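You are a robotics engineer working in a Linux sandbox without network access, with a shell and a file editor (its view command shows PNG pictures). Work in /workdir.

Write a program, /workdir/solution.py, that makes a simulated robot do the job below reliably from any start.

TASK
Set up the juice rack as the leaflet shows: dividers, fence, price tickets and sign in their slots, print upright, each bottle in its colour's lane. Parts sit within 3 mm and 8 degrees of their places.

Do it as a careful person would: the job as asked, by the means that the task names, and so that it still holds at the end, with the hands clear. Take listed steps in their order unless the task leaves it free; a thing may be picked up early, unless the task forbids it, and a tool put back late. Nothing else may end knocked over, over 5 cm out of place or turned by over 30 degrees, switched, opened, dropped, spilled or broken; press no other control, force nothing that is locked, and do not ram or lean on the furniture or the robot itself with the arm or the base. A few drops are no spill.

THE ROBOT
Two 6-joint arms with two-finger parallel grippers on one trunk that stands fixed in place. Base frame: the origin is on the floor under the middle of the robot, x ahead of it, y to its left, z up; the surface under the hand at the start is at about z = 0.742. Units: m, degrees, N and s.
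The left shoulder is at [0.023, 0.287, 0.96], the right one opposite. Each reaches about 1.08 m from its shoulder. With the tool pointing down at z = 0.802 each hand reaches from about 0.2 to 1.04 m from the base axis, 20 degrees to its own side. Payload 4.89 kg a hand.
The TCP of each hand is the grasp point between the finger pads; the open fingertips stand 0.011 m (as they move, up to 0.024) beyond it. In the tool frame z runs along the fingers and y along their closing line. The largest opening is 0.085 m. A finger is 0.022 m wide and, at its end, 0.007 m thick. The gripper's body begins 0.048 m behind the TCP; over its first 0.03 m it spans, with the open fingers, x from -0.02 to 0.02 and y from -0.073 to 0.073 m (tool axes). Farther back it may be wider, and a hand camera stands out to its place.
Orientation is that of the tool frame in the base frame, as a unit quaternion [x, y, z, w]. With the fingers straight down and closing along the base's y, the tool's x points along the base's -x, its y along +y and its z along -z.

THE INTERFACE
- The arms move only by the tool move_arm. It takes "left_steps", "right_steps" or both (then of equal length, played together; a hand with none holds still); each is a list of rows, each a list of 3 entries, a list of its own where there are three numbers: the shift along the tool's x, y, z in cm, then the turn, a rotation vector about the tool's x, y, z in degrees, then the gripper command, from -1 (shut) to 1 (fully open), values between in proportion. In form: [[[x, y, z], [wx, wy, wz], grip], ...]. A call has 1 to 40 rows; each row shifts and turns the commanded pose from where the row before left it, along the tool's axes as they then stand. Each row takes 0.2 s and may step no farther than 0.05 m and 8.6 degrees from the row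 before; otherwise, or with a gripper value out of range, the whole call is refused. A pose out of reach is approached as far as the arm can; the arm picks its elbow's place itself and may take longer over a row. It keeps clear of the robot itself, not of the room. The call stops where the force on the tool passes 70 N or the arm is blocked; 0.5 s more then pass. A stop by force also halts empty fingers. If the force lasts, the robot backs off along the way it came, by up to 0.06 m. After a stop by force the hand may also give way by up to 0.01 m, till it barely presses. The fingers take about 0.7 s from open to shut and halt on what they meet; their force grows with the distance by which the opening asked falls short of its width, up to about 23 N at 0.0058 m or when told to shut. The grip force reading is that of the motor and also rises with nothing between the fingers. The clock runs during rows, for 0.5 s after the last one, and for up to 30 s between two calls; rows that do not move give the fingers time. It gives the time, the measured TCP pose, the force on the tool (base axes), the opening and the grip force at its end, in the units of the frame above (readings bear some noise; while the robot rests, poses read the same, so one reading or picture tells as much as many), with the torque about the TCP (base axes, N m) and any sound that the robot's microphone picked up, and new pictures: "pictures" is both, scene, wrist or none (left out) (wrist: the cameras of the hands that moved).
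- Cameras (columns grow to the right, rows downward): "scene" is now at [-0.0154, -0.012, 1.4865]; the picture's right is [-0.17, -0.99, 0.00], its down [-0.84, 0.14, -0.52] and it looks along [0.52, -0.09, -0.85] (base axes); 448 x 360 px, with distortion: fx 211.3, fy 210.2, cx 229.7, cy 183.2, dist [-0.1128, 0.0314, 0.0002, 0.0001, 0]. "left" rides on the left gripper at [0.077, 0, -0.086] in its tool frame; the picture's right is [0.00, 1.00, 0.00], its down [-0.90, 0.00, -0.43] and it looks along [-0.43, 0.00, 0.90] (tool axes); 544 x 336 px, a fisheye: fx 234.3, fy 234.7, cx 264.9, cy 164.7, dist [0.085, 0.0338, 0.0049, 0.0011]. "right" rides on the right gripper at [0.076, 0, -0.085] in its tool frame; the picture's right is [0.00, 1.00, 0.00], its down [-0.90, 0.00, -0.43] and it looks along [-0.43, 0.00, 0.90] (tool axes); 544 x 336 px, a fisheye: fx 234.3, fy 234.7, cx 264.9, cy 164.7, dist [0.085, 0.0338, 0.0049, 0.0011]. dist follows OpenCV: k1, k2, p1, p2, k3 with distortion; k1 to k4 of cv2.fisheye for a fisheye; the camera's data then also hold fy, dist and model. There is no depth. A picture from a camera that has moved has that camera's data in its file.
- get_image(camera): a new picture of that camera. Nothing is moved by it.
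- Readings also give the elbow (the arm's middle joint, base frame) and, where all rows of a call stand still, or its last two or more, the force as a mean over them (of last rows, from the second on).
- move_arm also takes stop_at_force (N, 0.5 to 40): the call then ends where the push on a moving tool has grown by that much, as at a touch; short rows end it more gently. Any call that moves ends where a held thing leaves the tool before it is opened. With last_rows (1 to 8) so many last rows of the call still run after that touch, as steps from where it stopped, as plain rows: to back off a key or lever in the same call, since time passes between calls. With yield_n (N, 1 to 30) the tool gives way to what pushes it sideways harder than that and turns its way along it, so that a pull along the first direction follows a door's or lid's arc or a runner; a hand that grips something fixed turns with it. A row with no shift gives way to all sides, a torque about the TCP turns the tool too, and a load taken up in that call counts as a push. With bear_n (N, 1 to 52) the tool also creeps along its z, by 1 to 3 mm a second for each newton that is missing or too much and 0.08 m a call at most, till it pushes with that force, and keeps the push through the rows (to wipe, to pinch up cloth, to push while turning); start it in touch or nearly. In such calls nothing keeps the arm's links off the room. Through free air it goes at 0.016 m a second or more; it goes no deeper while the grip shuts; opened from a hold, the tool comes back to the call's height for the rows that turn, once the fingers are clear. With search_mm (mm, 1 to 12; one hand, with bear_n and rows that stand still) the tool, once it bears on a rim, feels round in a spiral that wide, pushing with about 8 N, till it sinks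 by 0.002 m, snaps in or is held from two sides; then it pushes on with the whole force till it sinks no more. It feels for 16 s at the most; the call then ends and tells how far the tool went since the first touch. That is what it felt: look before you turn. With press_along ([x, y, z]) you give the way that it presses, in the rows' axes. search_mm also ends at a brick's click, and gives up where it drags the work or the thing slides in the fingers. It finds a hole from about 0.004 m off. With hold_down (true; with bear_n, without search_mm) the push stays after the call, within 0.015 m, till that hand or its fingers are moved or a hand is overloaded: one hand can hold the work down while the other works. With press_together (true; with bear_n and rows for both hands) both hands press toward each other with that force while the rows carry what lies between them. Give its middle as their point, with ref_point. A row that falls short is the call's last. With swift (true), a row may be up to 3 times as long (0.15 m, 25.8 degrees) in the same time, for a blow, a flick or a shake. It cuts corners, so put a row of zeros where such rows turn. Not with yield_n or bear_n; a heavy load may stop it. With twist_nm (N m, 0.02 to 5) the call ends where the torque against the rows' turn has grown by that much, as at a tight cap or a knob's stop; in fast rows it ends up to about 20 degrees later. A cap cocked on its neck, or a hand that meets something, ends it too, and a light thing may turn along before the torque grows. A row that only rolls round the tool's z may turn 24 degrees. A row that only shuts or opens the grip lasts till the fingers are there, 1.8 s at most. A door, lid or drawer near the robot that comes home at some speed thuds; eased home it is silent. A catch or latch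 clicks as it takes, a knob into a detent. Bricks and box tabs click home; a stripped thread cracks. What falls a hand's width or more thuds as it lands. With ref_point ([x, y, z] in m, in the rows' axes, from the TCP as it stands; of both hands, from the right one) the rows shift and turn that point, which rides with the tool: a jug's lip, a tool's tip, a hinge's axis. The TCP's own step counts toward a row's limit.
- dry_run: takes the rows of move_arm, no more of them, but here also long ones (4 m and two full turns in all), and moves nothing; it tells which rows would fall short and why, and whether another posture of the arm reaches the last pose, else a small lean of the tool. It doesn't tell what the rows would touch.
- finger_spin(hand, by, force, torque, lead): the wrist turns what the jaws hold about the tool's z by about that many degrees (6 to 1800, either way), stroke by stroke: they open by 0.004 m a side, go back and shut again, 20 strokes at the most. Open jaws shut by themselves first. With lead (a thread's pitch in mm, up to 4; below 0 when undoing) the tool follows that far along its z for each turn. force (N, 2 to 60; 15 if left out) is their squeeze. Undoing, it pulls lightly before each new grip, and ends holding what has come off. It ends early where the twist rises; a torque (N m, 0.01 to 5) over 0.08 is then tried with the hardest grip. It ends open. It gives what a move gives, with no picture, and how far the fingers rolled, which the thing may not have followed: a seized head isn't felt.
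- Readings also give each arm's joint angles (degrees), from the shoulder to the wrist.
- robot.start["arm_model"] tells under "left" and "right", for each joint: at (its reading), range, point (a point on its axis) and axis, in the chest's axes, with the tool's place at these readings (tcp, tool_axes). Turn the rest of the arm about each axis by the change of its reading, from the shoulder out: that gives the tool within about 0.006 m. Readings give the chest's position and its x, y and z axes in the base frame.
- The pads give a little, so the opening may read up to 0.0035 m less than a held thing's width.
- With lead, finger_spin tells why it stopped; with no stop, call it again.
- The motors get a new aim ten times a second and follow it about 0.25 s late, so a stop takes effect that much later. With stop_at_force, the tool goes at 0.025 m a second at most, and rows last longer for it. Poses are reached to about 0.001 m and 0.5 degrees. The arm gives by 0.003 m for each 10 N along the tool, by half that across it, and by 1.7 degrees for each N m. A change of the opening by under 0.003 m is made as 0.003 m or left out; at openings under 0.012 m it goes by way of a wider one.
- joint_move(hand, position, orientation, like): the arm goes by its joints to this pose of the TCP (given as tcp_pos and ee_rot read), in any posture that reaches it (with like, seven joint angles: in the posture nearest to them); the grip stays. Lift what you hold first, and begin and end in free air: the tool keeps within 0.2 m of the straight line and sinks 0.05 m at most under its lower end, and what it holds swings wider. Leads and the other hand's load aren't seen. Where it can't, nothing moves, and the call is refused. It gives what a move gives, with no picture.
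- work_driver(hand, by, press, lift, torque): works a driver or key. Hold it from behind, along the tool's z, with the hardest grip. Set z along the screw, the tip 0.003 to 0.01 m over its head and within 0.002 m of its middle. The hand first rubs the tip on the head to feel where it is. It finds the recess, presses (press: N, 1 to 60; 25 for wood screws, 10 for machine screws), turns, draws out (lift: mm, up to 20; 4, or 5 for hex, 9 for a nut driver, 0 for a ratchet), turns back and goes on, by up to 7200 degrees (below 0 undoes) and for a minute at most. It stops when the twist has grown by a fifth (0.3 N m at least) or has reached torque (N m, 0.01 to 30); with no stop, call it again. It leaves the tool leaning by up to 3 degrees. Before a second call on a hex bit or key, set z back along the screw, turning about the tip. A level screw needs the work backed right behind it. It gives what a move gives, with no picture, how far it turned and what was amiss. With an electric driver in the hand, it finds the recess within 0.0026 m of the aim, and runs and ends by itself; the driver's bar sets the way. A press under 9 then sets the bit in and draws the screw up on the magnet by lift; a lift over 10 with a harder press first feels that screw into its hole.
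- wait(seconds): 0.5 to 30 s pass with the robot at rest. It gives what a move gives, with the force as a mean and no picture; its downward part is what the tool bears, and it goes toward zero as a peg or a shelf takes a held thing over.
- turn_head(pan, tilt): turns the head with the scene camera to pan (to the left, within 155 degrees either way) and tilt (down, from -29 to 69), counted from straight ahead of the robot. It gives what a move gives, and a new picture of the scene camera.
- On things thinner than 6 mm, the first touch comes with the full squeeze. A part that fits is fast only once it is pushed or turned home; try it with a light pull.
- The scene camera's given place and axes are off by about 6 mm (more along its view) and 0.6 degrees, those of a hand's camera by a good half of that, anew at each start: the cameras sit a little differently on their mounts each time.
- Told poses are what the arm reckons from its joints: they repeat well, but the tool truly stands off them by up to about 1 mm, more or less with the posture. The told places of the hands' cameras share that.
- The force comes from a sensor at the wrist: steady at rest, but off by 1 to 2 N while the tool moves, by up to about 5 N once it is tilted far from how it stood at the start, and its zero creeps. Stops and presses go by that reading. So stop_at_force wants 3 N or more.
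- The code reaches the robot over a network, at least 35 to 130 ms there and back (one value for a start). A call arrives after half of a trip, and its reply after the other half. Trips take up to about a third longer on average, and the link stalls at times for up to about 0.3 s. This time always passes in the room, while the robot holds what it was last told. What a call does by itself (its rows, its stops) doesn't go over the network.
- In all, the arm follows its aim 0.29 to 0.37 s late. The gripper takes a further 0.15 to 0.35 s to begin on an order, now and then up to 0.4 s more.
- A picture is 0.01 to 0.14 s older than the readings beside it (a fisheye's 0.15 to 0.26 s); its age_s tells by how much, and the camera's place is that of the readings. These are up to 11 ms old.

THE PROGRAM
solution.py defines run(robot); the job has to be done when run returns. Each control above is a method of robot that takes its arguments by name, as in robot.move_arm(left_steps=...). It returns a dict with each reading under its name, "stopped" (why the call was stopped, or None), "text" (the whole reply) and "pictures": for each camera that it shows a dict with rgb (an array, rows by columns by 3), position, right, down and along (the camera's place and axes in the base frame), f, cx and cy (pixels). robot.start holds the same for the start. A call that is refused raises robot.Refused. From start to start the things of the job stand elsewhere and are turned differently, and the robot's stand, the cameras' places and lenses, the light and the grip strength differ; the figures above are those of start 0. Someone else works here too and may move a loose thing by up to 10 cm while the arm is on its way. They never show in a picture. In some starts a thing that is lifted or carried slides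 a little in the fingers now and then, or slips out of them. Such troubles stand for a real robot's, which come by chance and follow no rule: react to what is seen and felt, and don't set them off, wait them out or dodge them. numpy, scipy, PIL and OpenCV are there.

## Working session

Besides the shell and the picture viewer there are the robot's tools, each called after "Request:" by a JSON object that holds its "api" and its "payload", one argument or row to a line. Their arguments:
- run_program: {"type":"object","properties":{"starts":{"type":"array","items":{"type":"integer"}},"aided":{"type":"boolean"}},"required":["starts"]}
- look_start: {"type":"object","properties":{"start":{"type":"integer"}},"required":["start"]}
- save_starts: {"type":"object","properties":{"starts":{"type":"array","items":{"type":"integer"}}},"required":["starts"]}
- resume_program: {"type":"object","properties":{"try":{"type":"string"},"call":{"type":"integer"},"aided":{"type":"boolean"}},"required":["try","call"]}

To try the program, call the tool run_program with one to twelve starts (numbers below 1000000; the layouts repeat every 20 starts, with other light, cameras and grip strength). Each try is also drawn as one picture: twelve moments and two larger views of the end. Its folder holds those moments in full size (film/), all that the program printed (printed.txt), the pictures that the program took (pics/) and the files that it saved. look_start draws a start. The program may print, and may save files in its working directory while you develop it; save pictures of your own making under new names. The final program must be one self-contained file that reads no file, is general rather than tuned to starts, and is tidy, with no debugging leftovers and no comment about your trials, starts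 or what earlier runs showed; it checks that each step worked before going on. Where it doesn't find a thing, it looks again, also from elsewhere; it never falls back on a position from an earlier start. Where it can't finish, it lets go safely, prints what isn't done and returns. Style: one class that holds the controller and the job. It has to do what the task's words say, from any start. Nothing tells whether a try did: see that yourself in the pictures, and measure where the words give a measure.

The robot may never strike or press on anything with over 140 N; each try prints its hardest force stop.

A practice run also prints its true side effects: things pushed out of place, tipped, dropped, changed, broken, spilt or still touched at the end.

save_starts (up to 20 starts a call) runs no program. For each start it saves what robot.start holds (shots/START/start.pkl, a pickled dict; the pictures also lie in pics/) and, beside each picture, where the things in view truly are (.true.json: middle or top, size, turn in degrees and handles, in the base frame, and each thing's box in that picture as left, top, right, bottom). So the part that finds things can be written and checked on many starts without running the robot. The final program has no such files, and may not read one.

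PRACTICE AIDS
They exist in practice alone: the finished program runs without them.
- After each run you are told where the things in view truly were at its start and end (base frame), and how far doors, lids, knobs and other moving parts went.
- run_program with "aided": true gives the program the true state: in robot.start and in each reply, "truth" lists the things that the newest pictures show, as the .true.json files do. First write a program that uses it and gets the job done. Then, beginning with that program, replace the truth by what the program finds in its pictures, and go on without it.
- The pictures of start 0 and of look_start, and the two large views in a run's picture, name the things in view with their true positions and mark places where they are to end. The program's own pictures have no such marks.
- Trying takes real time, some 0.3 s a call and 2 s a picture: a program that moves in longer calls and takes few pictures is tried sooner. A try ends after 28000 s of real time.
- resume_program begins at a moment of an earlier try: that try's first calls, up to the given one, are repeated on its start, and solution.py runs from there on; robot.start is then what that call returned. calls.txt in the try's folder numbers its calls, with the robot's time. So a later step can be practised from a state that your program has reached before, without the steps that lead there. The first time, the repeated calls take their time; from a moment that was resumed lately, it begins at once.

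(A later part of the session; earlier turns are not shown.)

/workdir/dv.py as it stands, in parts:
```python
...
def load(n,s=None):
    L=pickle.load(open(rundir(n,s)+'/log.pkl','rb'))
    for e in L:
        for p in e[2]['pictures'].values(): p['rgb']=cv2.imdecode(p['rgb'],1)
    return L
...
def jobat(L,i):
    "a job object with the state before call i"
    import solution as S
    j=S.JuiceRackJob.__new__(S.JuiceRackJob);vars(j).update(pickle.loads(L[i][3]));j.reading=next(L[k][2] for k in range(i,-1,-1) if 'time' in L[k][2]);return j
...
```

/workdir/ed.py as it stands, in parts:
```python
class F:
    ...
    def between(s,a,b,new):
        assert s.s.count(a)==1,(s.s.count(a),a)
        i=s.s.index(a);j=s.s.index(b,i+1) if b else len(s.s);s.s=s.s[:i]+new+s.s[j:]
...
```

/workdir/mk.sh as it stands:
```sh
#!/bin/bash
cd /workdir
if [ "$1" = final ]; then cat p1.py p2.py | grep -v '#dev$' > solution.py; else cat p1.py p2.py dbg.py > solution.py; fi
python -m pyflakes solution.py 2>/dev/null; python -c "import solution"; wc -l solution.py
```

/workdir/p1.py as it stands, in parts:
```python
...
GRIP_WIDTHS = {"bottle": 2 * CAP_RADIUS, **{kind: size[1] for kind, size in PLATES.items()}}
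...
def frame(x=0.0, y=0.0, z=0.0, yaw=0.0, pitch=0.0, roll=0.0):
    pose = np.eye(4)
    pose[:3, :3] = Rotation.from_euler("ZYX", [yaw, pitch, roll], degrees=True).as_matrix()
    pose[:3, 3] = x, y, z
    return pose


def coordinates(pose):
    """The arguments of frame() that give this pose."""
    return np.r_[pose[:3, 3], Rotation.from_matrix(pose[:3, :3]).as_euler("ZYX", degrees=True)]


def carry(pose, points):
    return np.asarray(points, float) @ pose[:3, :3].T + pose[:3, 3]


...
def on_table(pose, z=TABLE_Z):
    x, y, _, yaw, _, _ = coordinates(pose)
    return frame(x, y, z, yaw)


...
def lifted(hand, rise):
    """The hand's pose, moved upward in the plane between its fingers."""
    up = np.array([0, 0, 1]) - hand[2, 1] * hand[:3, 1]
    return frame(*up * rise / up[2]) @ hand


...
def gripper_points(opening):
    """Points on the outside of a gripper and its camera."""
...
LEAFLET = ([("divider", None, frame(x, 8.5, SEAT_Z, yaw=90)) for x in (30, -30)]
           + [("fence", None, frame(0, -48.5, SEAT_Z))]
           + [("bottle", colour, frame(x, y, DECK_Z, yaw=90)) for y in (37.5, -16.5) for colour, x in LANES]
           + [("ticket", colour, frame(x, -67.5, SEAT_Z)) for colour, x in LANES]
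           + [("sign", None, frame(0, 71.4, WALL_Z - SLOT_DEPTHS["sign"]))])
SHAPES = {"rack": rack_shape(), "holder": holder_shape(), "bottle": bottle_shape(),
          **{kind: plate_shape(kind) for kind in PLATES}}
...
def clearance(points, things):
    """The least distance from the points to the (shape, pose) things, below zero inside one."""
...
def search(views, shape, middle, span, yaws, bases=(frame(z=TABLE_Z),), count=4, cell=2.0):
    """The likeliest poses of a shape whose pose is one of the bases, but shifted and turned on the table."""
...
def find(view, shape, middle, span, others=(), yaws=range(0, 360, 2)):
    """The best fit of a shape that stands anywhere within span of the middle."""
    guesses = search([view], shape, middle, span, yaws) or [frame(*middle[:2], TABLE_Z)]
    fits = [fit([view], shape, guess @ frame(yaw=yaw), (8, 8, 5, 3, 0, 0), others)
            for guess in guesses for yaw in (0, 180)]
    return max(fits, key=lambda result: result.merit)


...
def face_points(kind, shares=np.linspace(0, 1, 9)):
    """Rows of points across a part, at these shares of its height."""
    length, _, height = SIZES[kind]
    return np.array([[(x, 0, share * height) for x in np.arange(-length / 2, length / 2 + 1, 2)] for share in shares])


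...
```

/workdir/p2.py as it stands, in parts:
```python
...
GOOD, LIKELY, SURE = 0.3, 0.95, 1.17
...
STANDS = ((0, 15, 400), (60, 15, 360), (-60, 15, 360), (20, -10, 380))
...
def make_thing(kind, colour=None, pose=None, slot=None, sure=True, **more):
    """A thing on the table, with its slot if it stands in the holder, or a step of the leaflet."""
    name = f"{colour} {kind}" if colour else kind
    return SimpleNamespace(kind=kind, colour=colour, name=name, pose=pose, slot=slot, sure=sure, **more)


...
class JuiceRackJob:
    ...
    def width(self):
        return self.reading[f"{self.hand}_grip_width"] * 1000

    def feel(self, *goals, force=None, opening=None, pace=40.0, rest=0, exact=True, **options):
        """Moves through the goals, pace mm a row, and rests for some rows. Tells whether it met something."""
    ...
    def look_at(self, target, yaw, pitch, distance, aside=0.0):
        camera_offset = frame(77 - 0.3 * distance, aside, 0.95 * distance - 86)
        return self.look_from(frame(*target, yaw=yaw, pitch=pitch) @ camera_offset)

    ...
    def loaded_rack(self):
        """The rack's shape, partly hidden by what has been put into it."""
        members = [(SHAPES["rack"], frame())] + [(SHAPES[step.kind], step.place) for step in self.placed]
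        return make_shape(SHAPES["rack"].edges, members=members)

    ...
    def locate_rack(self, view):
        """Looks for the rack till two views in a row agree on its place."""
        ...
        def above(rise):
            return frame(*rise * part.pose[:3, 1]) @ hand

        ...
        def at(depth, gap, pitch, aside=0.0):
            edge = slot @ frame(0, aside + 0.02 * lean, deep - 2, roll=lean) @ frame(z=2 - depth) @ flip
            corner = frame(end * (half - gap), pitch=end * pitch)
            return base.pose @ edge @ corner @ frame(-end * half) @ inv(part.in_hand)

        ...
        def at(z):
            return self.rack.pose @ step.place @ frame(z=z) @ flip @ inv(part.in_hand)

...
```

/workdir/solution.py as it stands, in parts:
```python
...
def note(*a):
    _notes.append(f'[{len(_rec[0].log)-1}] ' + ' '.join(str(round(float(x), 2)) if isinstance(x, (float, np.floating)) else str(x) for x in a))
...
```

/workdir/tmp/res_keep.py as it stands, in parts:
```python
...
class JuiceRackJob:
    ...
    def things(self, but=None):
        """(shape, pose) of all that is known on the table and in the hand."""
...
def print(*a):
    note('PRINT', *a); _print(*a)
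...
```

```bash
cd /workdir && python - <<E
import glob,re,collections,numpy as np
T=[];Fa=[]
for f in sorted(glob.glob('runs/02[6-9]_start*/notes.txt')+glob.glob('runs/03*_start*/notes.txt')):
    L=open(f).read().splitlines()
    rows=[]
    for l in L:
        m=re.search(r'\[(\d+)\] survey rack \[(.*)\] ([-\d.]+) ([-\d.]+)',l)
        if m: rows.append((int(m[1]),np.array(m[2].split(),float),float(m[3]),float(m[4])))
    good=[r for r in rows if r[2]+r[3]>1.3]
    for r in rows:
        ok=any(abs(r[1][:2]-g[1][:2]).max()<15 and abs((r[1][3]-g[1][3]+180)%360-180)<15 for g in good)
        (T if ok else Fa).append((round(r[2]+r[3],2),r[2],r[3],f[5:16],r[0]))
T.sort();Fa.sort()
print(len(T),T[:25]);print(len(Fa),Fa[-15:]);print(collections.Counter(x[3] for x in Fa))
E
OMP_NUM_THREADS=1 python - <<E
from dv import *
L=load(33,11);j=jobat(L,185)
pose=frame(478.88,-17.38,747.04,96.49,-0.26,1.58)
print(clearance(carry(pose, face_points('divider')[4, 3:-3]) + (0, 0, 3), j.things()))
print([coordinates(j.rack.pose@s.place) for s in j.placed])
E
```

```text
472 [(0.63, 0.17, 0.46, '028_start63', 295), (0.76, 0.35, 0.41, '033_start2/', 212), (0.78, 0.36, 0.42, '033_start13', 719), (0.86, 0.33, 0.53, '026_start51', 425), (0.89, 0.32, 0.57, '033_start11', 515), (0.91, 0.33, 0.58, '033_start11', 790), (0.96, 0.43, 0.53, '033_start11', 378), (1.01, 0.43, 0.58, '026_start40', 76), (1.02, 0.34, 0.68, '026_start43', 382), (1.03, 0.46, 0.57, '033_start11', 309), (1.03, 0.47, 0.56, '033_start11', 447), (1.03, 0.47, 0.56, '033_start11', 858), (1.04, 0.43, 0.61, '026_start49', 391), (1.05, 0.49, 0.56, '033_start11', 653), (1.06, 0.39, 0.67, '033_start13', 776), (1.07, 0.5, 0.57, '033_start11', 926), (1.08, 0.36, 0.72, '026_start49', 105), (1.08, 0.49, 0.59, '033_start11', 585), (1.11,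 0.52, 0.59, '033_start11', 722), (1.12, 0.5, 0.62, '026_start50', 33), (1.13, 0.41, 0.72, '030_start19', 340), (1.13, 0.48, 0.65, '026_start51', 427), (1.14, 0.47, 0.67, '026_start50', 326), (1.16, 0.44, 0.72, '028_start63', 261), (1.17, 0.56, 0.61, '033_start11', 517)]
173 [(0.73, 0.3, 0.43, '028_start67', 63), (0.74, 0.2, 0.54, '033_start2/', 598), (0.75, 0.25, 0.5, '030_start17', 336), (0.77, 0.26, 0.51, '026_start43', 143), (0.77, 0.27, 0.5, '033_start2/', 439), (0.77, 0.29, 0.48, '026_start42', 144), (0.77, 0.38, 0.39, '026_start42', 190), (0.78, 0.31, 0.47, '029_start72', 309), (0.78, 0.33, 0.45, '028_start69', 222), (0.83, 0.36, 0.47, '029_start72', 190), (0.9, 0.34, 0.56, '033_start6/', 447), (0.91, 0.36, 0.55, '033_start6/', 367), (0.92, 0.38, 0.54, '033_start6/', 407), (0.93, 0.33, 0.6, '030_start17', 223), (0.97, 0.46, 0.51, '030_start17', 221)]
Counter({'033_start6/': 40, '033_start2/': 15, '026_start40': 13, '029_start72': 11, '026_start42': 10, '030_start17': 9, '026_start46': 8, '028_start62': 5, '033_start13': 5, '030_start19': 5, '026_start48': 5, '026_start49': 4, '033_start1/': 4, '030_start15': 4, '026_start53': 4, '026_start44': 3, '033_start16': 3, '029_start79': 2, '029_start77': 2, '030_start0/': 2, '026_start43': 2, '033_start11': 1, '029_start70': 1, '030_start10': 1, '028_start60': 1, '026_start57': 1, '028_start66': 1, '028_start61': 1, '029_start75': 1, '031_start15': 1, '026_start50': 1, '032_start19': 1, '026_start51': 1, '028_start64': 1, '029_start78': 1, '033_start5/': 1, '028_start67': 1, '028_start69': 1})
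0.013811473244345507
[array([480.7 , -12.53, 747.  , -83.45,   0.  ,   0.  ])]
```

```bash
cd /workdir && python - <<'E'
from ed import F
with F('p2.py') as r:
    r.between('    def locate_rack(self, view):','    def calibrate_camera', '''    def locate_rack(self, view):
        """Looks for the rack till two views agree on its place."""
        seen = [] if self.rack.pose is None else [self.rack.pose]
        for stand in STANDS:
            result = find(view, self.loaded_rack(), self.mat, 270, self.things()[-1:] if self.held else [])
            note('survey rack', coordinates(result.pose), result.quality, result.share) #dev
            if result.merit > LIKELY:
                seen.append(on_table(result.pose))
                if any(abs(coordinates(inv(pose) @ result.pose)).max() < 15 for pose in seen[:-1]):
                    self.rack.pose = seen[-1]
                    return
            view = self.look_at(seen[-1][:3, 3] if seen else self.mat, *stand)
        raise RuntimeError("the rack is not in sight")

''')
    r('if not 0.7 < self.width() / GRIP_WIDTHS[part.kind] < 2.5:','if not 0.7 * GRIP_WIDTHS[part.kind] < self.width() < 1.2 * GRIP_WIDTHS[part.kind] + 1.2:')
with F('p1.py') as r:
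    r('(0, 0, 3), others) > 0\n','(0, 0, 3), others) > 0.6\n')
E
cat ed.py; grep -n "def locate_rack" -A18 p2.py; ./mk.sh final; awk 'length>120{print FILENAME": "FNR": "length": "$0}' solution.py
```

```text
class F:
    def __init__(s,n): s.n='/workdir/'+n;s.s=open(s.n).read()
    def __enter__(s): return s
    def __call__(s,a,b):
        assert s.s.count(a)==1,(s.s.count(a),a)
        s.s=s.s.replace(a,b)
    def between(s,a,b,new):
        assert s.s.count(a)==1,(s.s.count(a),a)
        i=s.s.index(a);j=s.s.index(b,i+1) if b else len(s.s);s.s=s.s[:i]+new+s.s[j:]
    def __exit__(s,t,*a):
        if t is None: open(s.n,'w').write(s.s)
173:    def locate_rack(self, view):
174-        """Looks for the rack till two views agree on its place."""
175-        seen = [] if self.rack.pose is None else [self.rack.pose]
176-        for stand in STANDS:
177-            result = find(view, self.loaded_rack(), self.mat, 270, self.things()[-1:] if self.held else [])
178-            note('survey rack', coordinates(result.pose), result.quality, result.share) #dev
179-            if result.merit > LIKELY:
180-                seen.append(on_table(result.pose))
181-                if any(abs(coordinates(inv(pose) @ result.pose)).max() < 15 for pose in seen[:-1]):
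182-                    self.rack.pose = seen[-1]
183-                    return
184-            view = self.look_at(seen[-1][:3, 3] if seen else self.mat, *stand)
185-        raise RuntimeError("the rack is not in sight")
186-
187-    def calibrate_camera(self, overview):
188-        shape, middle, yaw = self.loaded_rack(), self.rack.pose[:3, 3] + (0, 0, 40), coordinates(self.rack.pose)[3]
189-        stands = (80 - 5 * self.attempt, 15, 250, 60), (0, -15, 280), (5 * self.attempt - 80, 15, 250, -60)
190-        views = [overview] + [self.look_at(middle, *stand) for stand in stands]
191-        fits = [find(view, shape, middle, 40, yaws=yaw + np.arange(-6, 7, 2)) for view in views]
1226 solution.py
solution.py: 350: 121:         return SimpleNamespace(points=points, pixels=np.zeros((0, 2)), normals=np.zeros((0, 2)), found=np.zeros(0, bool))
solution.py: 663: 124:         trust = (1, 1) if abs(error).max() > 4 else (1, 0.25) if rest and not touched else (0, 0) if force else (0.25, 0.25)
solution.py: 852: 121:         """Looks all round for a lost part: where it last was, where it came from, at the rack, then all over the mat."""
solution.py: 888: 128:         options = sorted((0.1 * abs(x) + 0.05 * abs(pitch) + 0.07 * roll ** 2 + 14 * (depth < depths[0]), x, pitch, roll, depth)
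solution.py: 1060: 123:             return clearance(np.vstack([carry(lifted(hand, rise), gripper_points(width + 6)) for rise in (0, 30)]), things)
solution.py: 1073: 132:         props = [other for other in self.stock if other.slot is not None and clearance(top, [(SHAPES[other.kind], other.pose)]) < 4]
solution.py: 1206: 125:         steps = [make_thing(kind, colour, place=place, begun=False, pinches=0, slides=[]) for kind, colour, place in LEAFLET]
```

```bash
cd /workdir && python - <<'E'
from ed import F
with F('p1.py') as r:
    r('''        return SimpleNamespace(points=points, pixels=np.zeros((0, 2)), normals=np.zeros((0, 2)), found=np.zeros(0, bool))
''','''        nothing = np.zeros((0, 2))
        return SimpleNamespace(points=points, pixels=nothing, normals=nothing, found=np.zeros(0, bool))
''')
with F('p2.py') as r:
    r('''        trust = (1, 1) if abs(error).max() > 4 else (1, 0.25) if rest and not touched else (0, 0) if force else (0.25, 0.25)
''','''        # The aim is drawn toward the reading, in place and in turn, as far as the arm is at rest and unloaded.
        if abs(error).max() > 4:
            trust = 1, 1
        elif rest and not touched:
            trust = 1, 0.25
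        else:
            trust = (0, 0) if force else (0.25, 0.25)
''')
    r('"""Looks all round for a lost part: where it last was, where it came from, at the rack, then all over the mat."""',
      '"""Looks for a lost part: where it last was, where it came from, at the rack, then all over the mat."""')
    r('''        options = sorted((0.1 * abs(x) + 0.05 * abs(pitch) + 0.07 * roll ** 2 + 14 * (depth < depths[0]), x, pitch, roll, depth)
                         for x in (0, -12, 12) for pitch in range(-50, 51, 10) for roll in rolls for depth in depths)
''','''        options = sorted(
            (0.1 * abs(x) + 0.05 * abs(pitch) + 0.07 * roll ** 2 + 14 * (depth < depths[0]), x, pitch, roll, depth)
            for x in (0, -12, 12) for pitch in range(-50, 51, 10) for roll in rolls for depth in depths)
''')
    r('''            return clearance(np.vstack([carry(lifted(hand, rise), gripper_points(width + 6)) for rise in (0, 30)]), things)
''','''            swept = np.vstack([carry(lifted(hand, rise), gripper_points(width + 6)) for rise in (0, 30)])
            return clearance(swept, things)
''')
    r('''        props = [other for other in self.stock if other.slot is not None and clearance(top, [(SHAPES[other.kind], other.pose)]) < 4]
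''','''        props = [other for other in self.stock
                 if other.slot is not None and clearance(top, [(SHAPES[other.kind], other.pose)]) < 4]
''')
    r('''        steps = [make_thing(kind, colour, place=place, begun=False, pinches=0, slides=[]) for kind, colour, place in LEAFLET]
''','''        steps = [make_thing(kind, colour, place=place, begun=False, pinches=0, slides=[])
                 for kind, colour, place in LEAFLET]
''')
    r('''            except RuntimeError as trouble:
                print(f"{name}: {trouble}")''','''            except (RuntimeError, self.robot.Refused) as trouble:
                print(f"{name}: {trouble}")''')
E
./mk.sh final; awk 'length>120{print FILENAME": "FNR": "length": "$0}' solution.py
python - <<'E'
import ast,collections,builtins,symtable
src=open('solution.py').read();t=ast.parse(src)
loads=collections.Counter(n.id for n in ast.walk(t) if isinstance(n,ast.Name) and isinstance(n.ctx,ast.Load))
attrs=collections.Counter(n.attr for n in ast.walk(t) if isinstance(n,ast.Attribute) and isinstance(n.ctx,ast.Load))
for n in t.body:
    if isinstance(n,ast.FunctionDef) and not loads[n.name]: print('unused fn',n.name)
    if isinstance(n,ast.Assign):
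        for x in ast.walk(n):
            if isinstance(x,ast.Name) and isinstance(x.ctx,ast.Store) and not loads[x.id]: print('unused const',x.id)
    if isinstance(n,ast.ClassDef):
        for m in n.body:
            if isinstance(m,ast.FunctionDef) and not attrs[m.name]: print('unused meth',m.name)
for f in ast.walk(t):
    if isinstance(f,ast.FunctionDef):
        st={x.id for x in ast.walk(f) if isinstance(x,ast.Name) and isinstance(x.ctx,ast.Store)}|{a.arg for a in f.args.args}
        ld={x.id for x in ast.walk(f) if isinstance(x,ast.Name) and isinstance(x.ctx,ast.Load)}
        if st-ld-{'_'}: print(f.name,st-ld-{'_'})
import solution
def walk(s):
    for x in s.get_symbols():
        if x.is_global() and not hasattr(solution,x.get_name()) and not hasattr(builtins,x.get_name()): print('undefined',x.get_name(),s.get_name())
    for c in s.get_children(): walk(c)
walk(symtable.symtable(src,'s','exec'))
E
grep -n "note\|truth\|#dev" solution.py; cp p1.py tmp/p1_v34.py; cp p2.py tmp/p2_v34.py
```

```text
1237 solution.py
unused meth __init__
unused fn run
pinch_up {'touched'}
put_bottle {'touched'}
undefined kind top
undefined size top
undefined x top
undefined y top
undefined colour top
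```

```bash
cd /workdir && python - <<'E'
from ed import F
with F('p2.py') as r:
    r("touched = self.feel(above(-4), pace=1, force=3.5)","self.feel(above(-4), pace=1, force=3.5)")
    r("note('  pinch', touched, ","note('  pinch', ")
    r("touched = self.feel(at(10), at(-6), pace=1.8, force=3.5)","self.feel(at(10), at(-6), pace=1.8, force=3.5)")
    r("note('   down', touched, ","note('   down', ")
E
./mk.sh final; cp p2.py tmp/p2_v34.py; cp solution.py tmp/final_v34.py
```

```text
1237 solution.py
```

Request:
{"api": "run_program", "payload": {
  "starts": [80,81,82,83,84,85,86,87,88,89]
}}

```text
start 80: the program ran to its end; ended at 658 s after 272 calls; force stops 0; side effects: none; picture: runs/034_start80/film.png
truly, at the start (base frame, m): grey juice rack middle [0.497, -0.022, 0.804], turned -6.0 degrees; red sign middle [0.469, 0.215, 0.781], turned 0.0 degrees; clear fence middle [0.469, 0.17, 0.779], turned 0.0 degrees; white divider middle [0.507, 0.125, 0.775], turned 0.0 degrees; white divider middle [0.394, 0.125, 0.775], turned 0.0 degrees; pink price ticket middle [0.304, 0.125, 0.767], turned 0.0 degrees; yellow price ticket middle [0.324, 0.215, 0.767], turned 0.0 degrees; green price ticket middle [0.324, 0.17, 0.767], turned 0.0 degrees; pink juice bottle middle [0.458, -0.16, 0.803], turned -105.0 degrees; pink juice bottle middle [0.335, -0.23, 0.803], turned -96.0 degrees; yellow juice bottle middle [0.398, -0.228, 0.803], turned -88.0 degrees; yellow juice bottle middle [0.332, -0.164, 0.803], turned -62.0 degrees; green juice bottle middle [0.461, -0.225, 0.803], turned -71.0 degrees; green juice bottle middle [0.395, -0.162, 0.803], turned -79.0 degrees; silver stem middle [0.55, 0.438, 0.796], turned 90.0 degrees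; silver foot middle [0.514, 0.295, 0.761], turned 90.0 degrees
truly, at the end (base frame, m): grey juice rack middle [0.497, -0.022, 0.804], turned -6.0 degrees; red sign middle [0.506, 0.048, 0.888], turned -6.0 degrees; clear fence middle [0.492, -0.071, 0.78], turned -7.0 degrees; white divider middle [0.528, -0.017, 0.776], turned 84.0 degrees; white divider middle [0.468, -0.01, 0.776], turned 84.0 degrees; pink price ticket middle [0.43, -0.084, 0.768], turned -6.0 degrees; yellow price ticket middle [0.49, -0.089, 0.768], turned -6.0 degrees; green price ticket middle [0.549, -0.098, 0.768], turned -6.0 degrees; pink juice bottle middle [0.436, -0.031, 0.815], turned -105.0 degrees; pink juice bottle middle [0.442, 0.021, 0.815], turned -95.0 degrees; yellow juice bottle middle [0.502, 0.015, 0.815], turned -87.0 degrees; yellow juice bottle middle [0.494, -0.038, 0.815], turned -62.0 degrees; green juice bottle middle [0.561, 0.009, 0.815], turned -70.0 degrees; green juice bottle middle [0.555, -0.045, 0.815], turned -79.0 degrees; silver stem middle [0.55, 0.438, 0.796], turned 90.0 degrees; yellow collar middle [0.497, 0.437, 0.762], turned 90.0 degrees
fence: the fence left the fingers

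start 81: the program ran to its end; ended at 629 s after 254 calls; force stops 0; side effects: none; picture: runs/034_start81/film.png
truly, at the start (base frame, m): grey juice rack middle [0.385, -0.03, 0.804], turned -22.0 degrees; red sign middle [0.469, 0.215, 0.781], turned 0.0 degrees; clear fence middle [0.469, 0.17, 0.779], turned 0.0 degrees; white divider middle [0.507, 0.125, 0.775], turned 0.0 degrees; white divider middle [0.394, 0.125, 0.775], turned 0.0 degrees; pink price ticket middle [0.304, 0.125, 0.767], turned 0.0 degrees; yellow price ticket middle [0.324, 0.215, 0.767], turned 0.0 degrees; green price ticket middle [0.324, 0.17, 0.767], turned 0.0 degrees; pink juice bottle middle [0.51, -0.19, 0.803], turned -107.0 degrees; pink juice bottle middle [0.383, -0.255, 0.803], turned -98.0 degrees; yellow juice bottle middle [0.446, -0.256, 0.803], turned -90.0 degrees; yellow juice bottle middle [0.384, -0.189, 0.803], turned -64.0 degrees; green juice bottle middle [0.509, -0.256, 0.803], turned -73.0 degrees; green juice bottle middle [0.447, -0.19, 0.803], turned -81.0 degrees; grey parts holder middle [0.419, 0.17, 0.75], turned -90.0 degrees; silver foot middle [0.514, 0.295, 0.761], turned 90.0 degrees
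truly, at the end (base frame, m): grey juice rack middle [0.385, -0.03, 0.804], turned -22.0 degrees; red sign middle [0.412, 0.036, 0.888], turned -22.0 degrees; clear fence middle [0.367, -0.076, 0.78], turned -22.0 degrees; white divider middle [0.416, -0.033, 0.776], turned 68.0 degrees; white divider middle [0.36, -0.011, 0.776], turned 68.0 degrees; pink price ticket middle [0.304, -0.07, 0.768], turned -22.0 degrees; yellow price ticket middle [0.359, -0.094, 0.768], turned -22.0 degrees; green price ticket middle [0.415, -0.117, 0.768], turned -22.0 degrees; pink juice bottle middle [0.323, -0.023, 0.815], turned -108.0 degrees; pink juice bottle middle [0.343, 0.027, 0.815], turned -98.0 degrees; yellow juice bottle middle [0.379, -0.046, 0.815], turned -90.0 degrees; yellow juice bottle middle [0.399, 0.005, 0.815], turned -64.0 degrees; green juice bottle middle [0.455, -0.018, 0.815], turned -73.0 degrees; green juice bottle middle [0.435, -0.069, 0.815], turned -82.0 degrees; silver stem middle [0.55, 0.438, 0.796], turned 90.0 degrees; yellow collar middle [0.497, 0.437, 0.762], turned 90.0 degrees

start 82: the program ran to its end; ended at 576 s after 252 calls; force stops 0; side effects: none; picture: runs/034_start82/film.png
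truly, at the start (base frame, m): grey juice rack middle [0.539, -0.024, 0.804], turned 100.0 degrees; red sign middle [0.469, 0.215, 0.781], turned 0.0 degrees; clear fence middle [0.469, 0.17, 0.779], turned 0.0 degrees; white divider middle [0.507, 0.125, 0.775], turned 0.0 degrees; white divider middle [0.394, 0.125, 0.775], turned 0.0 degrees; pink price ticket middle [0.304, 0.125, 0.767], turned 0.0 degrees; yellow price ticket middle [0.324, 0.215, 0.767], turned 0.0 degrees; green price ticket middle [0.324, 0.17, 0.767], turned 0.0 degrees; pink juice bottle middle [0.476, -0.184, 0.803], turned -107.0 degrees; pink juice bottle middle [0.351, -0.251, 0.803], turned -98.0 degrees; yellow juice bottle middle [0.414, -0.251, 0.803], turned -90.0 degrees; yellow juice bottle middle [0.35, -0.185, 0.803], turned -64.0 degrees; green juice bottle middle [0.477, -0.25, 0.803], turned -73.0 degrees; green juice bottle middle [0.413, -0.185, 0.803], turned -81.0 degrees; orange t-shirt middle [0.631, -0.43, 0.762], its own corners (two of the hem, then the upper outer ends) [[0.581, -0.453, 0.743], [0.635, -0.424, 0.742], [0.664, -0.492, 0.741], [0.587, -0.315, 0.741]], the middle of its top edge [0.676, -0.395, 0.742], 22% lying open; rack leaflet middle [0.775, -0.037, 0.873], turned -90.0 degrees
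truly, at the end (base frame, m): grey juice rack middle [0.539, -0.024, 0.804], turned 100.0 degrees; red sign middle [0.469, -0.037, 0.888], turned -80.0 degrees; clear fence middle [0.587, -0.016, 0.78], turned -80.0 degrees; white divider middle [0.524, 0.004, 0.776], turned 10.0 degrees; white divider middle [0.535, -0.055, 0.776], turned 10.0 degrees; pink price ticket middle [0.617, -0.071, 0.768], turned -80.0 degrees; yellow price ticket middle [0.605, -0.013, 0.768], turned -80.0 degrees; green price ticket middle [0.594, 0.046, 0.768], turned -80.0 degrees; pink juice bottle middle [0.565, -0.08, 0.815], turned -107.0 degrees; pink juice bottle middle [0.512, -0.091, 0.815], turned -97.0 degrees; yellow juice bottle middle [0.501, -0.031, 0.815], turned -90.0 degrees; yellow juice bottle middle [0.554, -0.021, 0.815], turned -64.0 degrees; green juice bottle middle [0.491, 0.028, 0.815], turned -72.0 degrees; green juice bottle middle [0.544, 0.038, 0.815], turned -81.0 degrees; silver stem middle [0.55, 0.438, 0.796], turned 90.0 degrees; yellow collar middle [0.497, 0.437, 0.762], turned 90.0 degrees

start 83: the program ran to its end; ended at 609 s after 252 calls; force stops 0; side effects: none; picture: runs/034_start83/film.png
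truly, at the start (base frame, m): grey juice rack middle [0.452, -0.087, 0.804], turned 75.0 degrees; red sign middle [0.479, 0.161, 0.781], turned 3.0 degrees; clear fence middle [0.482, 0.116, 0.779], turned 3.0 degrees; white divider middle [0.522, 0.072, 0.775], turned 3.0 degrees; white divider middle [0.409, 0.067, 0.775], turned 3.0 degrees; pink price ticket middle [0.319, 0.063, 0.767], turned 3.0 degrees; yellow price ticket middle [0.335, 0.154, 0.767], turned 3.0 degrees; green price ticket middle [0.337, 0.109, 0.767], turned 3.0 degrees; pink juice bottle middle [0.532, -0.247, 0.803], turned -107.0 degrees; pink juice bottle middle [0.406, -0.313, 0.803], turned -98.0 degrees; yellow juice bottle middle [0.469, -0.313, 0.803], turned -90.0 degrees; yellow juice bottle middle [0.406, -0.247, 0.803], turned -64.0 degrees; green juice bottle middle [0.532, -0.313, 0.803], turned -73.0 degrees; green juice bottle middle [0.469, -0.247, 0.803], turned -81.0 degrees; silver foot middle [0.564, 0.245, 0.761], turned 90.0 degrees; grey parts holder middle [0.432, 0.113, 0.75], turned -87.0 degrees
truly, at the end (base frame, m): grey juice rack middle [0.452, -0.087, 0.804], turned 75.0 degrees; red sign middle [0.382, -0.068, 0.888], turned 75.0 degrees; clear fence middle [0.498, -0.099, 0.78], turned 75.0 degrees; white divider middle [0.45, -0.056, 0.776], turned -14.0 degrees; white divider middle [0.435, -0.114, 0.776], turned -15.0 degrees; pink price ticket middle [0.501, -0.162, 0.768], turned 75.0 degrees; yellow price ticket middle [0.516, -0.104, 0.768], turned 75.0 degrees; green price ticket middle [0.532, -0.046, 0.768], turned 75.0 degrees; pink juice bottle middle [0.452, -0.15, 0.815], turned -107.0 degrees; pink juice bottle middle [0.401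, -0.136, 0.815], turned -98.0 degrees; yellow juice bottle middle [0.468, -0.092, 0.815], turned -90.0 degrees; yellow juice bottle middle [0.415, -0.079, 0.815], turned -64.0 degrees; green juice bottle middle [0.483, -0.033, 0.815], turned -73.0 degrees; green juice bottle middle [0.431, -0.02, 0.815], turned -81.0 degrees; silver stem middle [0.6, 0.388, 0.796], turned 90.0 degrees; yellow collar middle [0.547, 0.387, 0.762], turned 90.0 degrees

start 84: the program ran to its end; ended at 588 s after 252 calls; force stops 0; side effects: none; picture: runs/034_start84/film.png
truly, at the start (base frame, m): grey juice rack middle [0.583, 0.001, 0.804], turned 169.0 degrees; red sign middle [0.588, 0.236, 0.781], turned -2.0 degrees; clear fence middle [0.587, 0.191, 0.779], turned -2.0 degrees; white divider middle [0.623, 0.145, 0.775], turned -2.0 degrees; white divider middle [0.51, 0.149, 0.775], turned -2.0 degrees; pink price ticket middle [0.42, 0.151, 0.767], turned -2.0 degrees; yellow price ticket middle [0.443, 0.241, 0.767], turned -2.0 degrees; green price ticket middle [0.442, 0.196, 0.767], turned -2.0 degrees; pink juice bottle middle [0.532, -0.147, 0.803], turned -107.0 degrees; pink juice bottle middle [0.406, -0.213, 0.803], turned -98.0 degrees; yellow juice bottle middle [0.469, -0.213, 0.803], turned -90.0 degrees; yellow juice bottle middle [0.406, -0.147, 0.803], turned -64.0 degrees; green juice bottle middle [0.532, -0.213, 0.803], turned -73.0 degrees; green juice bottle middle [0.469, -0.147, 0.803], turned -81.0 degrees; orange t-shirt middle [0.681, -0.38, 0.762], its own corners (two of the hem, then the upper outer ends) [[0.631, -0.403, 0.743], [0.685, -0.374, 0.742], [0.713, -0.442, 0.741], [0.637, -0.265, 0.741]], the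 middle of its top edge [0.726, -0.345, 0.742], 22% lying open; grey parts holder middle [0.537, 0.193, 0.75], turned -92.0 degrees
truly, at the end (base frame, m): grey juice rack middle [0.583, 0.001, 0.804], turned 169.0 degrees; red sign middle [0.569, -0.069, 0.888], turned -11.0 degrees; clear fence middle [0.593, 0.049, 0.78], turned -11.0 degrees; white divider middle [0.551, -0.002, 0.776], turned 79.0 degrees; white divider middle [0.611, -0.013, 0.776], turned 79.0 degrees; pink price ticket middle [0.655, 0.056, 0.768], turned -11.0 degrees; yellow price ticket middle [0.596, 0.067, 0.768], turned -11.0 degrees; green price ticket middle [0.537, 0.079, 0.768], turned -11.0 degrees; pink juice bottle middle [0.646, 0.006, 0.815], turned -107.0 degrees; pink juice bottle middle [0.635, -0.047, 0.815], turned -98.0 degrees; yellow juice bottle middle [0.586, 0.018, 0.815], turned -90.0 degrees; yellow juice bottle middle [0.576, -0.035, 0.815], turned -64.0 degrees; green juice bottle middle [0.527, 0.03, 0.815], turned -73.0 degrees; green juice bottle middle [0.517, -0.025, 0.815], turned -80.0 degrees; silver stem middle [0.6, 0.488, 0.796], turned 90.0 degrees; folded orange t-shirt middle [0.399, -0.375, 0.771], turned -89.0 degrees

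start 85: the program ran to its end; ended at 608 s after 252 calls; force stops 0; side effects: none; picture: runs/034_start85/film.png
truly, at the start (base frame, m): grey juice rack middle [0.44, -0.032, 0.804], turned -14.0 degrees; red sign middle [0.569, 0.202, 0.781], turned -2.0 degrees; clear fence middle [0.567, 0.157, 0.779], turned -2.0 degrees; white divider middle [0.604, 0.111, 0.775], turned -2.0 degrees; white divider middle [0.491, 0.114, 0.775], turned -2.0 degrees; pink price ticket middle [0.401, 0.117, 0.767], turned -2.0 degrees; yellow price ticket middle [0.424, 0.207, 0.767], turned -2.0 degrees; green price ticket middle [0.422, 0.162, 0.767], turned -2.0 degrees; pink juice bottle middle [0.573, -0.18, 0.803], turned -104.0 degrees; pink juice bottle middle [0.451, -0.252, 0.803], turned -95.0 degrees; yellow juice bottle middle [0.513, -0.249, 0.803], turned -87.0 degrees; yellow juice bottle middle [0.447, -0.187, 0.803], turned -61.0 degrees; green juice bottle middle [0.576, -0.246, 0.803], turned -70.0 degrees; green juice bottle middle [0.51, -0.183, 0.803], turned -78.0 degrees; grey parts holder middle [0.517, 0.159, 0.75], turned -92.0 degrees; silver foot middle [0.564, 0.295, 0.761], turned 90.0 degrees
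truly, at the end (base frame, m): grey juice rack middle [0.44, -0.032, 0.804], turned -14.0 degrees; red sign middle [0.458, 0.037, 0.888], turned -14.0 degrees; clear fence middle [0.429, -0.079, 0.78], turned -14.0 degrees; white divider middle [0.472, -0.03, 0.776], turned 76.0 degrees; white divider middle [0.414, -0.016, 0.776], turned 76.0 degrees; pink price ticket middle [0.366, -0.084, 0.768], turned -14.0 degrees; yellow price ticket middle [0.424, -0.099, 0.768], turned -14.0 degrees; green price ticket middle [0.482, -0.113, 0.768], turned -14.0 degrees; pink juice bottle middle [0.378, -0.034, 0.815], turned -105.0 degrees; pink juice bottle middle [0.391, 0.019, 0.815], turned -95.0 degrees; yellow juice bottle middle [0.436, -0.048, 0.815], turned -87.0 degrees; yellow juice bottle middle [0.449, 0.005, 0.815], turned -61.0 degrees; green juice bottle middle [0.494, -0.063, 0.815], turned -70.0 degrees; green juice bottle middle [0.507, -0.009, 0.815], turned -78.0 degrees; silver stem middle [0.6, 0.438, 0.796], turned 90.0 degrees; folded orange t-shirt middle [0.399, -0.425, 0.771], turned -89.0 degrees

start 86: the program ran to its end; ended at 647 s after 278 calls; force stops 0; side effects: none; picture: runs/034_start86/film.png
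truly, at the start (base frame, m): grey juice rack middle [0.489, -0.109, 0.804], turned -2.0 degrees; red sign middle [0.626, 0.152, 0.781], turned -3.0 degrees; clear fence middle [0.624, 0.107, 0.779], turned -3.0 degrees; white divider middle [0.659, 0.06, 0.775], turned -3.0 degrees; white divider middle [0.546, 0.066, 0.775], turned -3.0 degrees; pink price ticket middle [0.457, 0.071, 0.767], turned -3.0 degrees; yellow price ticket middle [0.481, 0.16, 0.767], turned -3.0 degrees; green price ticket middle [0.479, 0.115, 0.767], turned -3.0 degrees; pink juice bottle middle [0.589, -0.239, 0.803], turned -107.0 degrees; pink juice bottle middle [0.463, -0.306, 0.803], turned -98.0 degrees; yellow juice bottle middle [0.526, -0.306, 0.803], turned -90.0 degrees; yellow juice bottle middle [0.463, -0.24, 0.803], turned -64.0 degrees; green juice bottle middle [0.589, -0.305, 0.803], turned -73.0 degrees; green juice bottle middle [0.526, -0.24, 0.803], turned -81.0 degrees; bottle tray middle [0.526, -0.273, 0.756], turned -90.0 degrees; grey parts holder middle [0.574, 0.11, 0.75], turned -93.0 degrees
truly, at the end (base frame, m): grey juice rack middle [0.489, -0.109, 0.804], turned -2.0 degrees; red sign middle [0.492, -0.038, 0.888], turned -2.0 degrees; clear fence middle [0.488, -0.158, 0.78], turned -2.0 degrees; white divider middle [0.52, -0.101, 0.776], turned 88.0 degrees; white divider middle [0.459, -0.099, 0.776], turned 88.0 degrees; pink price ticket middle [0.427, -0.177, 0.768], turned -2.0 degrees; yellow price ticket middle [0.488, -0.178, 0.768], turned -2.0 degrees; green price ticket middle [0.547, -0.178, 0.768], turned -2.0 degrees; pink juice bottle middle [0.427, -0.124, 0.815], turned -107.0 degrees; pink juice bottle middle [0.43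, -0.07, 0.815], turned -98.0 degrees; yellow juice bottle middle [0.49, -0.071, 0.815], turned -90.0 degrees; yellow juice bottle middle [0.488, -0.126, 0.815], turned -63.0 degrees; green juice bottle middle [0.548, -0.128, 0.815], turned -73.0 degrees; green juice bottle middle [0.551, -0.074, 0.815], turned -81.0 degrees; silver stem middle [0.65, 0.388, 0.796], turned 90.0 degrees; folded orange t-shirt middle [0.449, -0.475, 0.771], turned -89.0 degrees
pink ticket: it is not seen sitting in its place

start 87: the program ran to its end; ended at 609 s after 252 calls; force stops 0; side effects: none; picture: runs/034_start87/film.png
truly, at the start (base frame, m): grey juice rack middle [0.493, -0.001, 0.804], turned -88.0 degrees; red sign middle [0.497, 0.241, 0.781], turned -2.0 degrees; clear fence middle [0.495, 0.197, 0.779], turned -2.0 degrees; white divider middle [0.531, 0.15, 0.775], turned -2.0 degrees; white divider middle [0.418, 0.155, 0.775], turned -2.0 degrees; pink price ticket middle [0.328, 0.158, 0.767], turned -2.0 degrees; yellow price ticket middle [0.352, 0.247, 0.767], turned -2.0 degrees; green price ticket middle [0.35, 0.202, 0.767], turned -2.0 degrees; pink juice bottle middle [0.532, -0.147, 0.803], turned -107.0 degrees; pink juice bottle middle [0.406, -0.213, 0.803], turned -98.0 degrees; yellow juice bottle middle [0.469, -0.213, 0.803], turned -90.0 degrees; yellow juice bottle middle [0.406, -0.147, 0.803], turned -64.0 degrees; green juice bottle middle [0.532, -0.213, 0.803], turned -73.0 degrees; green juice bottle middle [0.469, -0.147, 0.803], turned -81.0 degrees; bottle tray middle [0.469, -0.18, 0.756], turned -90.0 degrees; folded orange t-shirt middle [0.399, -0.375, 0.771], turned -89.0 degrees
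truly, at the end (base frame, m): grey juice rack middle [0.493, -0.001, 0.804], turned -88.0 degrees; red sign middle [0.564, 0.0, 0.888], turned -88.0 degrees; clear fence middle [0.444, -0.003, 0.78], turned -88.0 degrees; white divider middle [0.503, -0.031, 0.776], turned 2.0 degrees; white divider middle [0.501, 0.029, 0.776], turned 2.0 degrees; pink price ticket middle [0.423, 0.056, 0.768], turned -88.0 degrees; yellow price ticket middle [0.424, -0.004, 0.768], turned -88.0 degrees; green price ticket middle [0.426, -0.064, 0.768], turned -88.0 degrees; pink juice bottle middle [0.529, 0.059, 0.815], turned -107.0 degrees; pink juice bottle middle [0.475, 0.059, 0.815], turned -98.0 degrees; yellow juice bottle middle [0.476, -0.002, 0.815], turned -90.0 degrees; yellow juice bottle middle [0.532, 0.0, 0.815], turned -64.0 degrees; green juice bottle middle [0.479, -0.062, 0.815], turned -73.0 degrees; green juice bottle middle [0.532, -0.061, 0.815], turned -81.0 degrees; silver stem middle [0.6, 0.488, 0.796], turned 90.0 degrees; yellow collar middle [0.547, 0.487, 0.762], turned 90.0 degrees

start 88: the program ran to its end; ended at 583 s after 250 calls; force stops 0; side effects: none; picture: runs/034_start88/film.png
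truly, at the start (base frame, m): grey juice rack middle [0.371, 0.068, 0.804], turned 99.0 degrees; red sign middle [0.479, 0.308, 0.781], turned 1.0 degrees; clear fence middle [0.48, 0.263, 0.779], turned 1.0 degrees; white divider middle [0.519, 0.218, 0.775], turned 1.0 degrees; white divider middle [0.406, 0.216, 0.775], turned 1.0 degrees; pink price ticket middle [0.316, 0.214, 0.767], turned 1.0 degrees; yellow price ticket middle [0.334, 0.304, 0.767], turned 1.0 degrees; green price ticket middle [0.335, 0.259, 0.767], turned 1.0 degrees; pink juice bottle middle [0.482, -0.097, 0.803], turned -107.0 degrees; pink juice bottle middle [0.356, -0.163, 0.803], turned -98.0 degrees; yellow juice bottle middle [0.419, -0.163, 0.803], turned -90.0 degrees; yellow juice bottle middle [0.356, -0.097, 0.803], turned -64.0 degrees; green juice bottle middle [0.482, -0.163, 0.803], turned -73.0 degrees; green juice bottle middle [0.419, -0.097, 0.803], turned -81.0 degrees; bottle tray middle [0.419, -0.13, 0.756], turned -90.0 degrees; silver foot middle [0.514, 0.395, 0.761], turned 90.0 degrees
truly, at the end (base frame, m): grey juice rack middle [0.371, 0.068, 0.804], turned 99.0 degrees; red sign middle [0.301, 0.056, 0.888], turned -81.0 degrees; clear fence middle [0.419, 0.075, 0.78], turned -81.0 degrees; white divider middle [0.358, 0.096, 0.776], turned 9.0 degrees; white divider middle [0.367, 0.036, 0.776], turned 9.0 degrees; pink price ticket middle [0.449, 0.019, 0.768], turned -81.0 degrees; yellow price ticket middle [0.44, 0.078, 0.768], turned -81.0 degrees; green price ticket middle [0.43, 0.137, 0.768], turned -81.0 degrees; pink juice bottle middle [0.344, 0.003, 0.815], turned -107.0 degrees; pink juice bottle middle [0.396, 0.011, 0.815],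 turned -93.0 degrees; yellow juice bottle middle [0.388, 0.071, 0.815], turned -90.0 degrees; yellow juice bottle middle [0.334, 0.062, 0.815], turned -68.0 degrees; green juice bottle middle [0.379, 0.129, 0.815], turned -73.0 degrees; green juice bottle middle [0.325, 0.12, 0.815], turned -81.0 degrees; silver stem middle [0.55, 0.538, 0.796], turned 90.0 degrees; red ticket holder middle [0.522, 0.482, 0.766], turned 180.0 degrees

start 89: the program ran to its end; ended at 1015 s after 376 calls; force stops 0; side effects: none; picture: runs/034_start89/film.png
truly, at the start (base frame, m): grey juice rack middle [0.45, -0.117, 0.804], turned -87.0 degrees; red sign middle [0.469, 0.115, 0.781], turned 0.0 degrees; clear fence middle [0.469, 0.07, 0.779], turned 0.0 degrees; white divider middle [0.507, 0.025, 0.775], turned 0.0 degrees; white divider middle [0.394, 0.025, 0.775], turned 0.0 degrees; pink price ticket middle [0.304, 0.025, 0.767], turned 0.0 degrees; yellow price ticket middle [0.324, 0.115, 0.767], turned 0.0 degrees; green price ticket middle [0.324, 0.07, 0.767], turned 0.0 degrees; pink juice bottle middle [0.485, -0.286, 0.803], turned -111.0 degrees; pink juice bottle middle [0.355, -0.343, 0.803], turned -102.0 degrees; yellow juice bottle middle [0.418, -0.348, 0.803], turned -94.0 degrees; yellow juice bottle middle [0.359, -0.277, 0.803], turned -68.0 degrees; green juice bottle middle [0.481, -0.352, 0.803], turned -77.0 degrees; green juice bottle middle [0.422, -0.282, 0.803], turned -85.0 degrees; orange t-shirt middle [0.631, -0.53, 0.762], its own corners (two of the hem, then the upper outer ends) [[0.581, -0.553, 0.743], [0.635, -0.524, 0.742], [0.664, -0.592, 0.741], [0.587, -0.415, 0.741]], the middle of its top edge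 [0.676, -0.495, 0.742], 22% lying open; folded orange t-shirt middle [0.349, -0.525, 0.771], turned -89.0 degrees
truly, at the end (base frame, m): grey juice rack middle [0.446, -0.116, 0.804], turned -87.0 degrees; red sign middle [0.517, -0.113, 0.888], turned -87.0 degrees; clear fence middle [0.4, -0.119, 0.78], turned -87.0 degrees; white divider middle [0.457, -0.145, 0.776], turned 3.0 degrees; white divider middle [0.454, -0.086, 0.776], turned 3.0 degrees; pink price ticket middle [0.374, -0.06, 0.768], turned -87.0 degrees; yellow price ticket middle [0.379, -0.12, 0.768], turned -87.0 degrees; green price ticket middle [0.382, -0.18, 0.768], turned -87.0 degrees; pink juice bottle middle [0.426, -0.058, 0.815], turned -111.0 degrees; pink juice bottle middle [0.481, -0.054, 0.815], turned -102.0 degrees; yellow juice bottle middle [0.484, -0.114, 0.815], turned -94.0 degrees; yellow juice bottle middle [0.43, -0.118, 0.815], turned -68.0 degrees; green juice bottle middle [0.433, -0.177, 0.815], turned -77.0 degrees; green juice bottle middle [0.488, -0.174, 0.815], turned -86.0 degrees; silver stem middle [0.55, 0.338, 0.796], turned 90.0 degrees; yellow collar middle [0.497, 0.337, 0.762], turned 90.0 degrees
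yellow ticket: it is not seen sitting in its place
yellow ticket: the hand met something on its way
yellow ticket: it is not seen sitting in its place
```

```bash
cd /workdir; ls runs/034_start89 runs/034_start89/film; ls runs/034_start89/pics | tail -5; cat runs/034_start89/printed.txt; cat sc.py | head -30; tail -5 runs/034_start89/calls.txt
```

```text
runs/034_start89:
calls.txt
film
film.png
pics
printed.txt
solution.py

runs/034_start89/film:
00_0s.png
01_33s.png
02_104s.png
03_134s.png
04_172s.png
05_246s.png
06_307s.png
07_427s.png
08_530s.png
09_656s.png
10_943s.png
11_1015s.png
413_left.png
422_left.json
422_left.png
424_left.json
424_left.png
yellow ticket: it is not seen sitting in its place
yellow ticket: the hand met something on its way
yellow ticket: it is not seen sitting in its place
"usage: sc.py run [starts]: end errors of an aided run against the true rack"
from dv import *
def score(n,s,verbose=True):
    L=pickle.load(open(rundir(n,s)+'/log.pkl','rb'));st=state(L,len(L)-1)
    T=next(e[2]['truth'] for e in L[::-1] if e[2].get('truth'))
    rk=next(t for e in L[::-1] for t in e[2].get('truth',[]) if 'rack' in t['name'] and 'juice' in t['name'])
    R=frame(*np.array(rk['centre'][:2])*1000,742,coordinates(st.rack.pose)[3]);out=[]
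    for k,c,p in LEAFLET:
        ht=PLATES[k][2] if k in PLATES else 115;exp=carry(p,(0,0,ht/2))
        C=[(carry(inv(R),np.array(t['centre'])*1000)-exp,t['tilt']) for t in T if k in t['name'] and (c is None or c in t['name']) and 'tray' not in t['name'] and 'holder' not in t['name']]
        out.append(min(C,key=lambda a:norm(a[0])) if C else (np.full(3,np.nan),0))
    if verbose: print(s,' '.join(f"{k[0]}{norm(e):.1f}/{t}" for (k,_,_),(e,t) in zip(LEAFLET,out)))
    return np.array([e for e,t in out]),coordinates(R)[3]
if __name__=='__main__':
    n=sys.argv[1];S=sys.argv[2:] or sorted(int(d.split('start')[1]) for d in glob.glob(f'/workdir/runs/{int(n):03d}_*'))
    A=[score(n,s) for s in S]
    if os.environ.get('B'):
        for s,(E,y) in zip(S,A): print(s,round(y),E[3:9,:2].round(1).tolist())
        E=np.array([a[0] for a in A]);E[~(norm(E,axis=2)<6)]=np.nan;print(np.nanmean(E,0).T,np.nanstd(E,0).T,sep='\n')
372 1006.9 s move_arm
373 1007.0 s get_image
374 1009.3 s move_arm
375 1009.4 s get_image
376 1014.7 s move_arm
```

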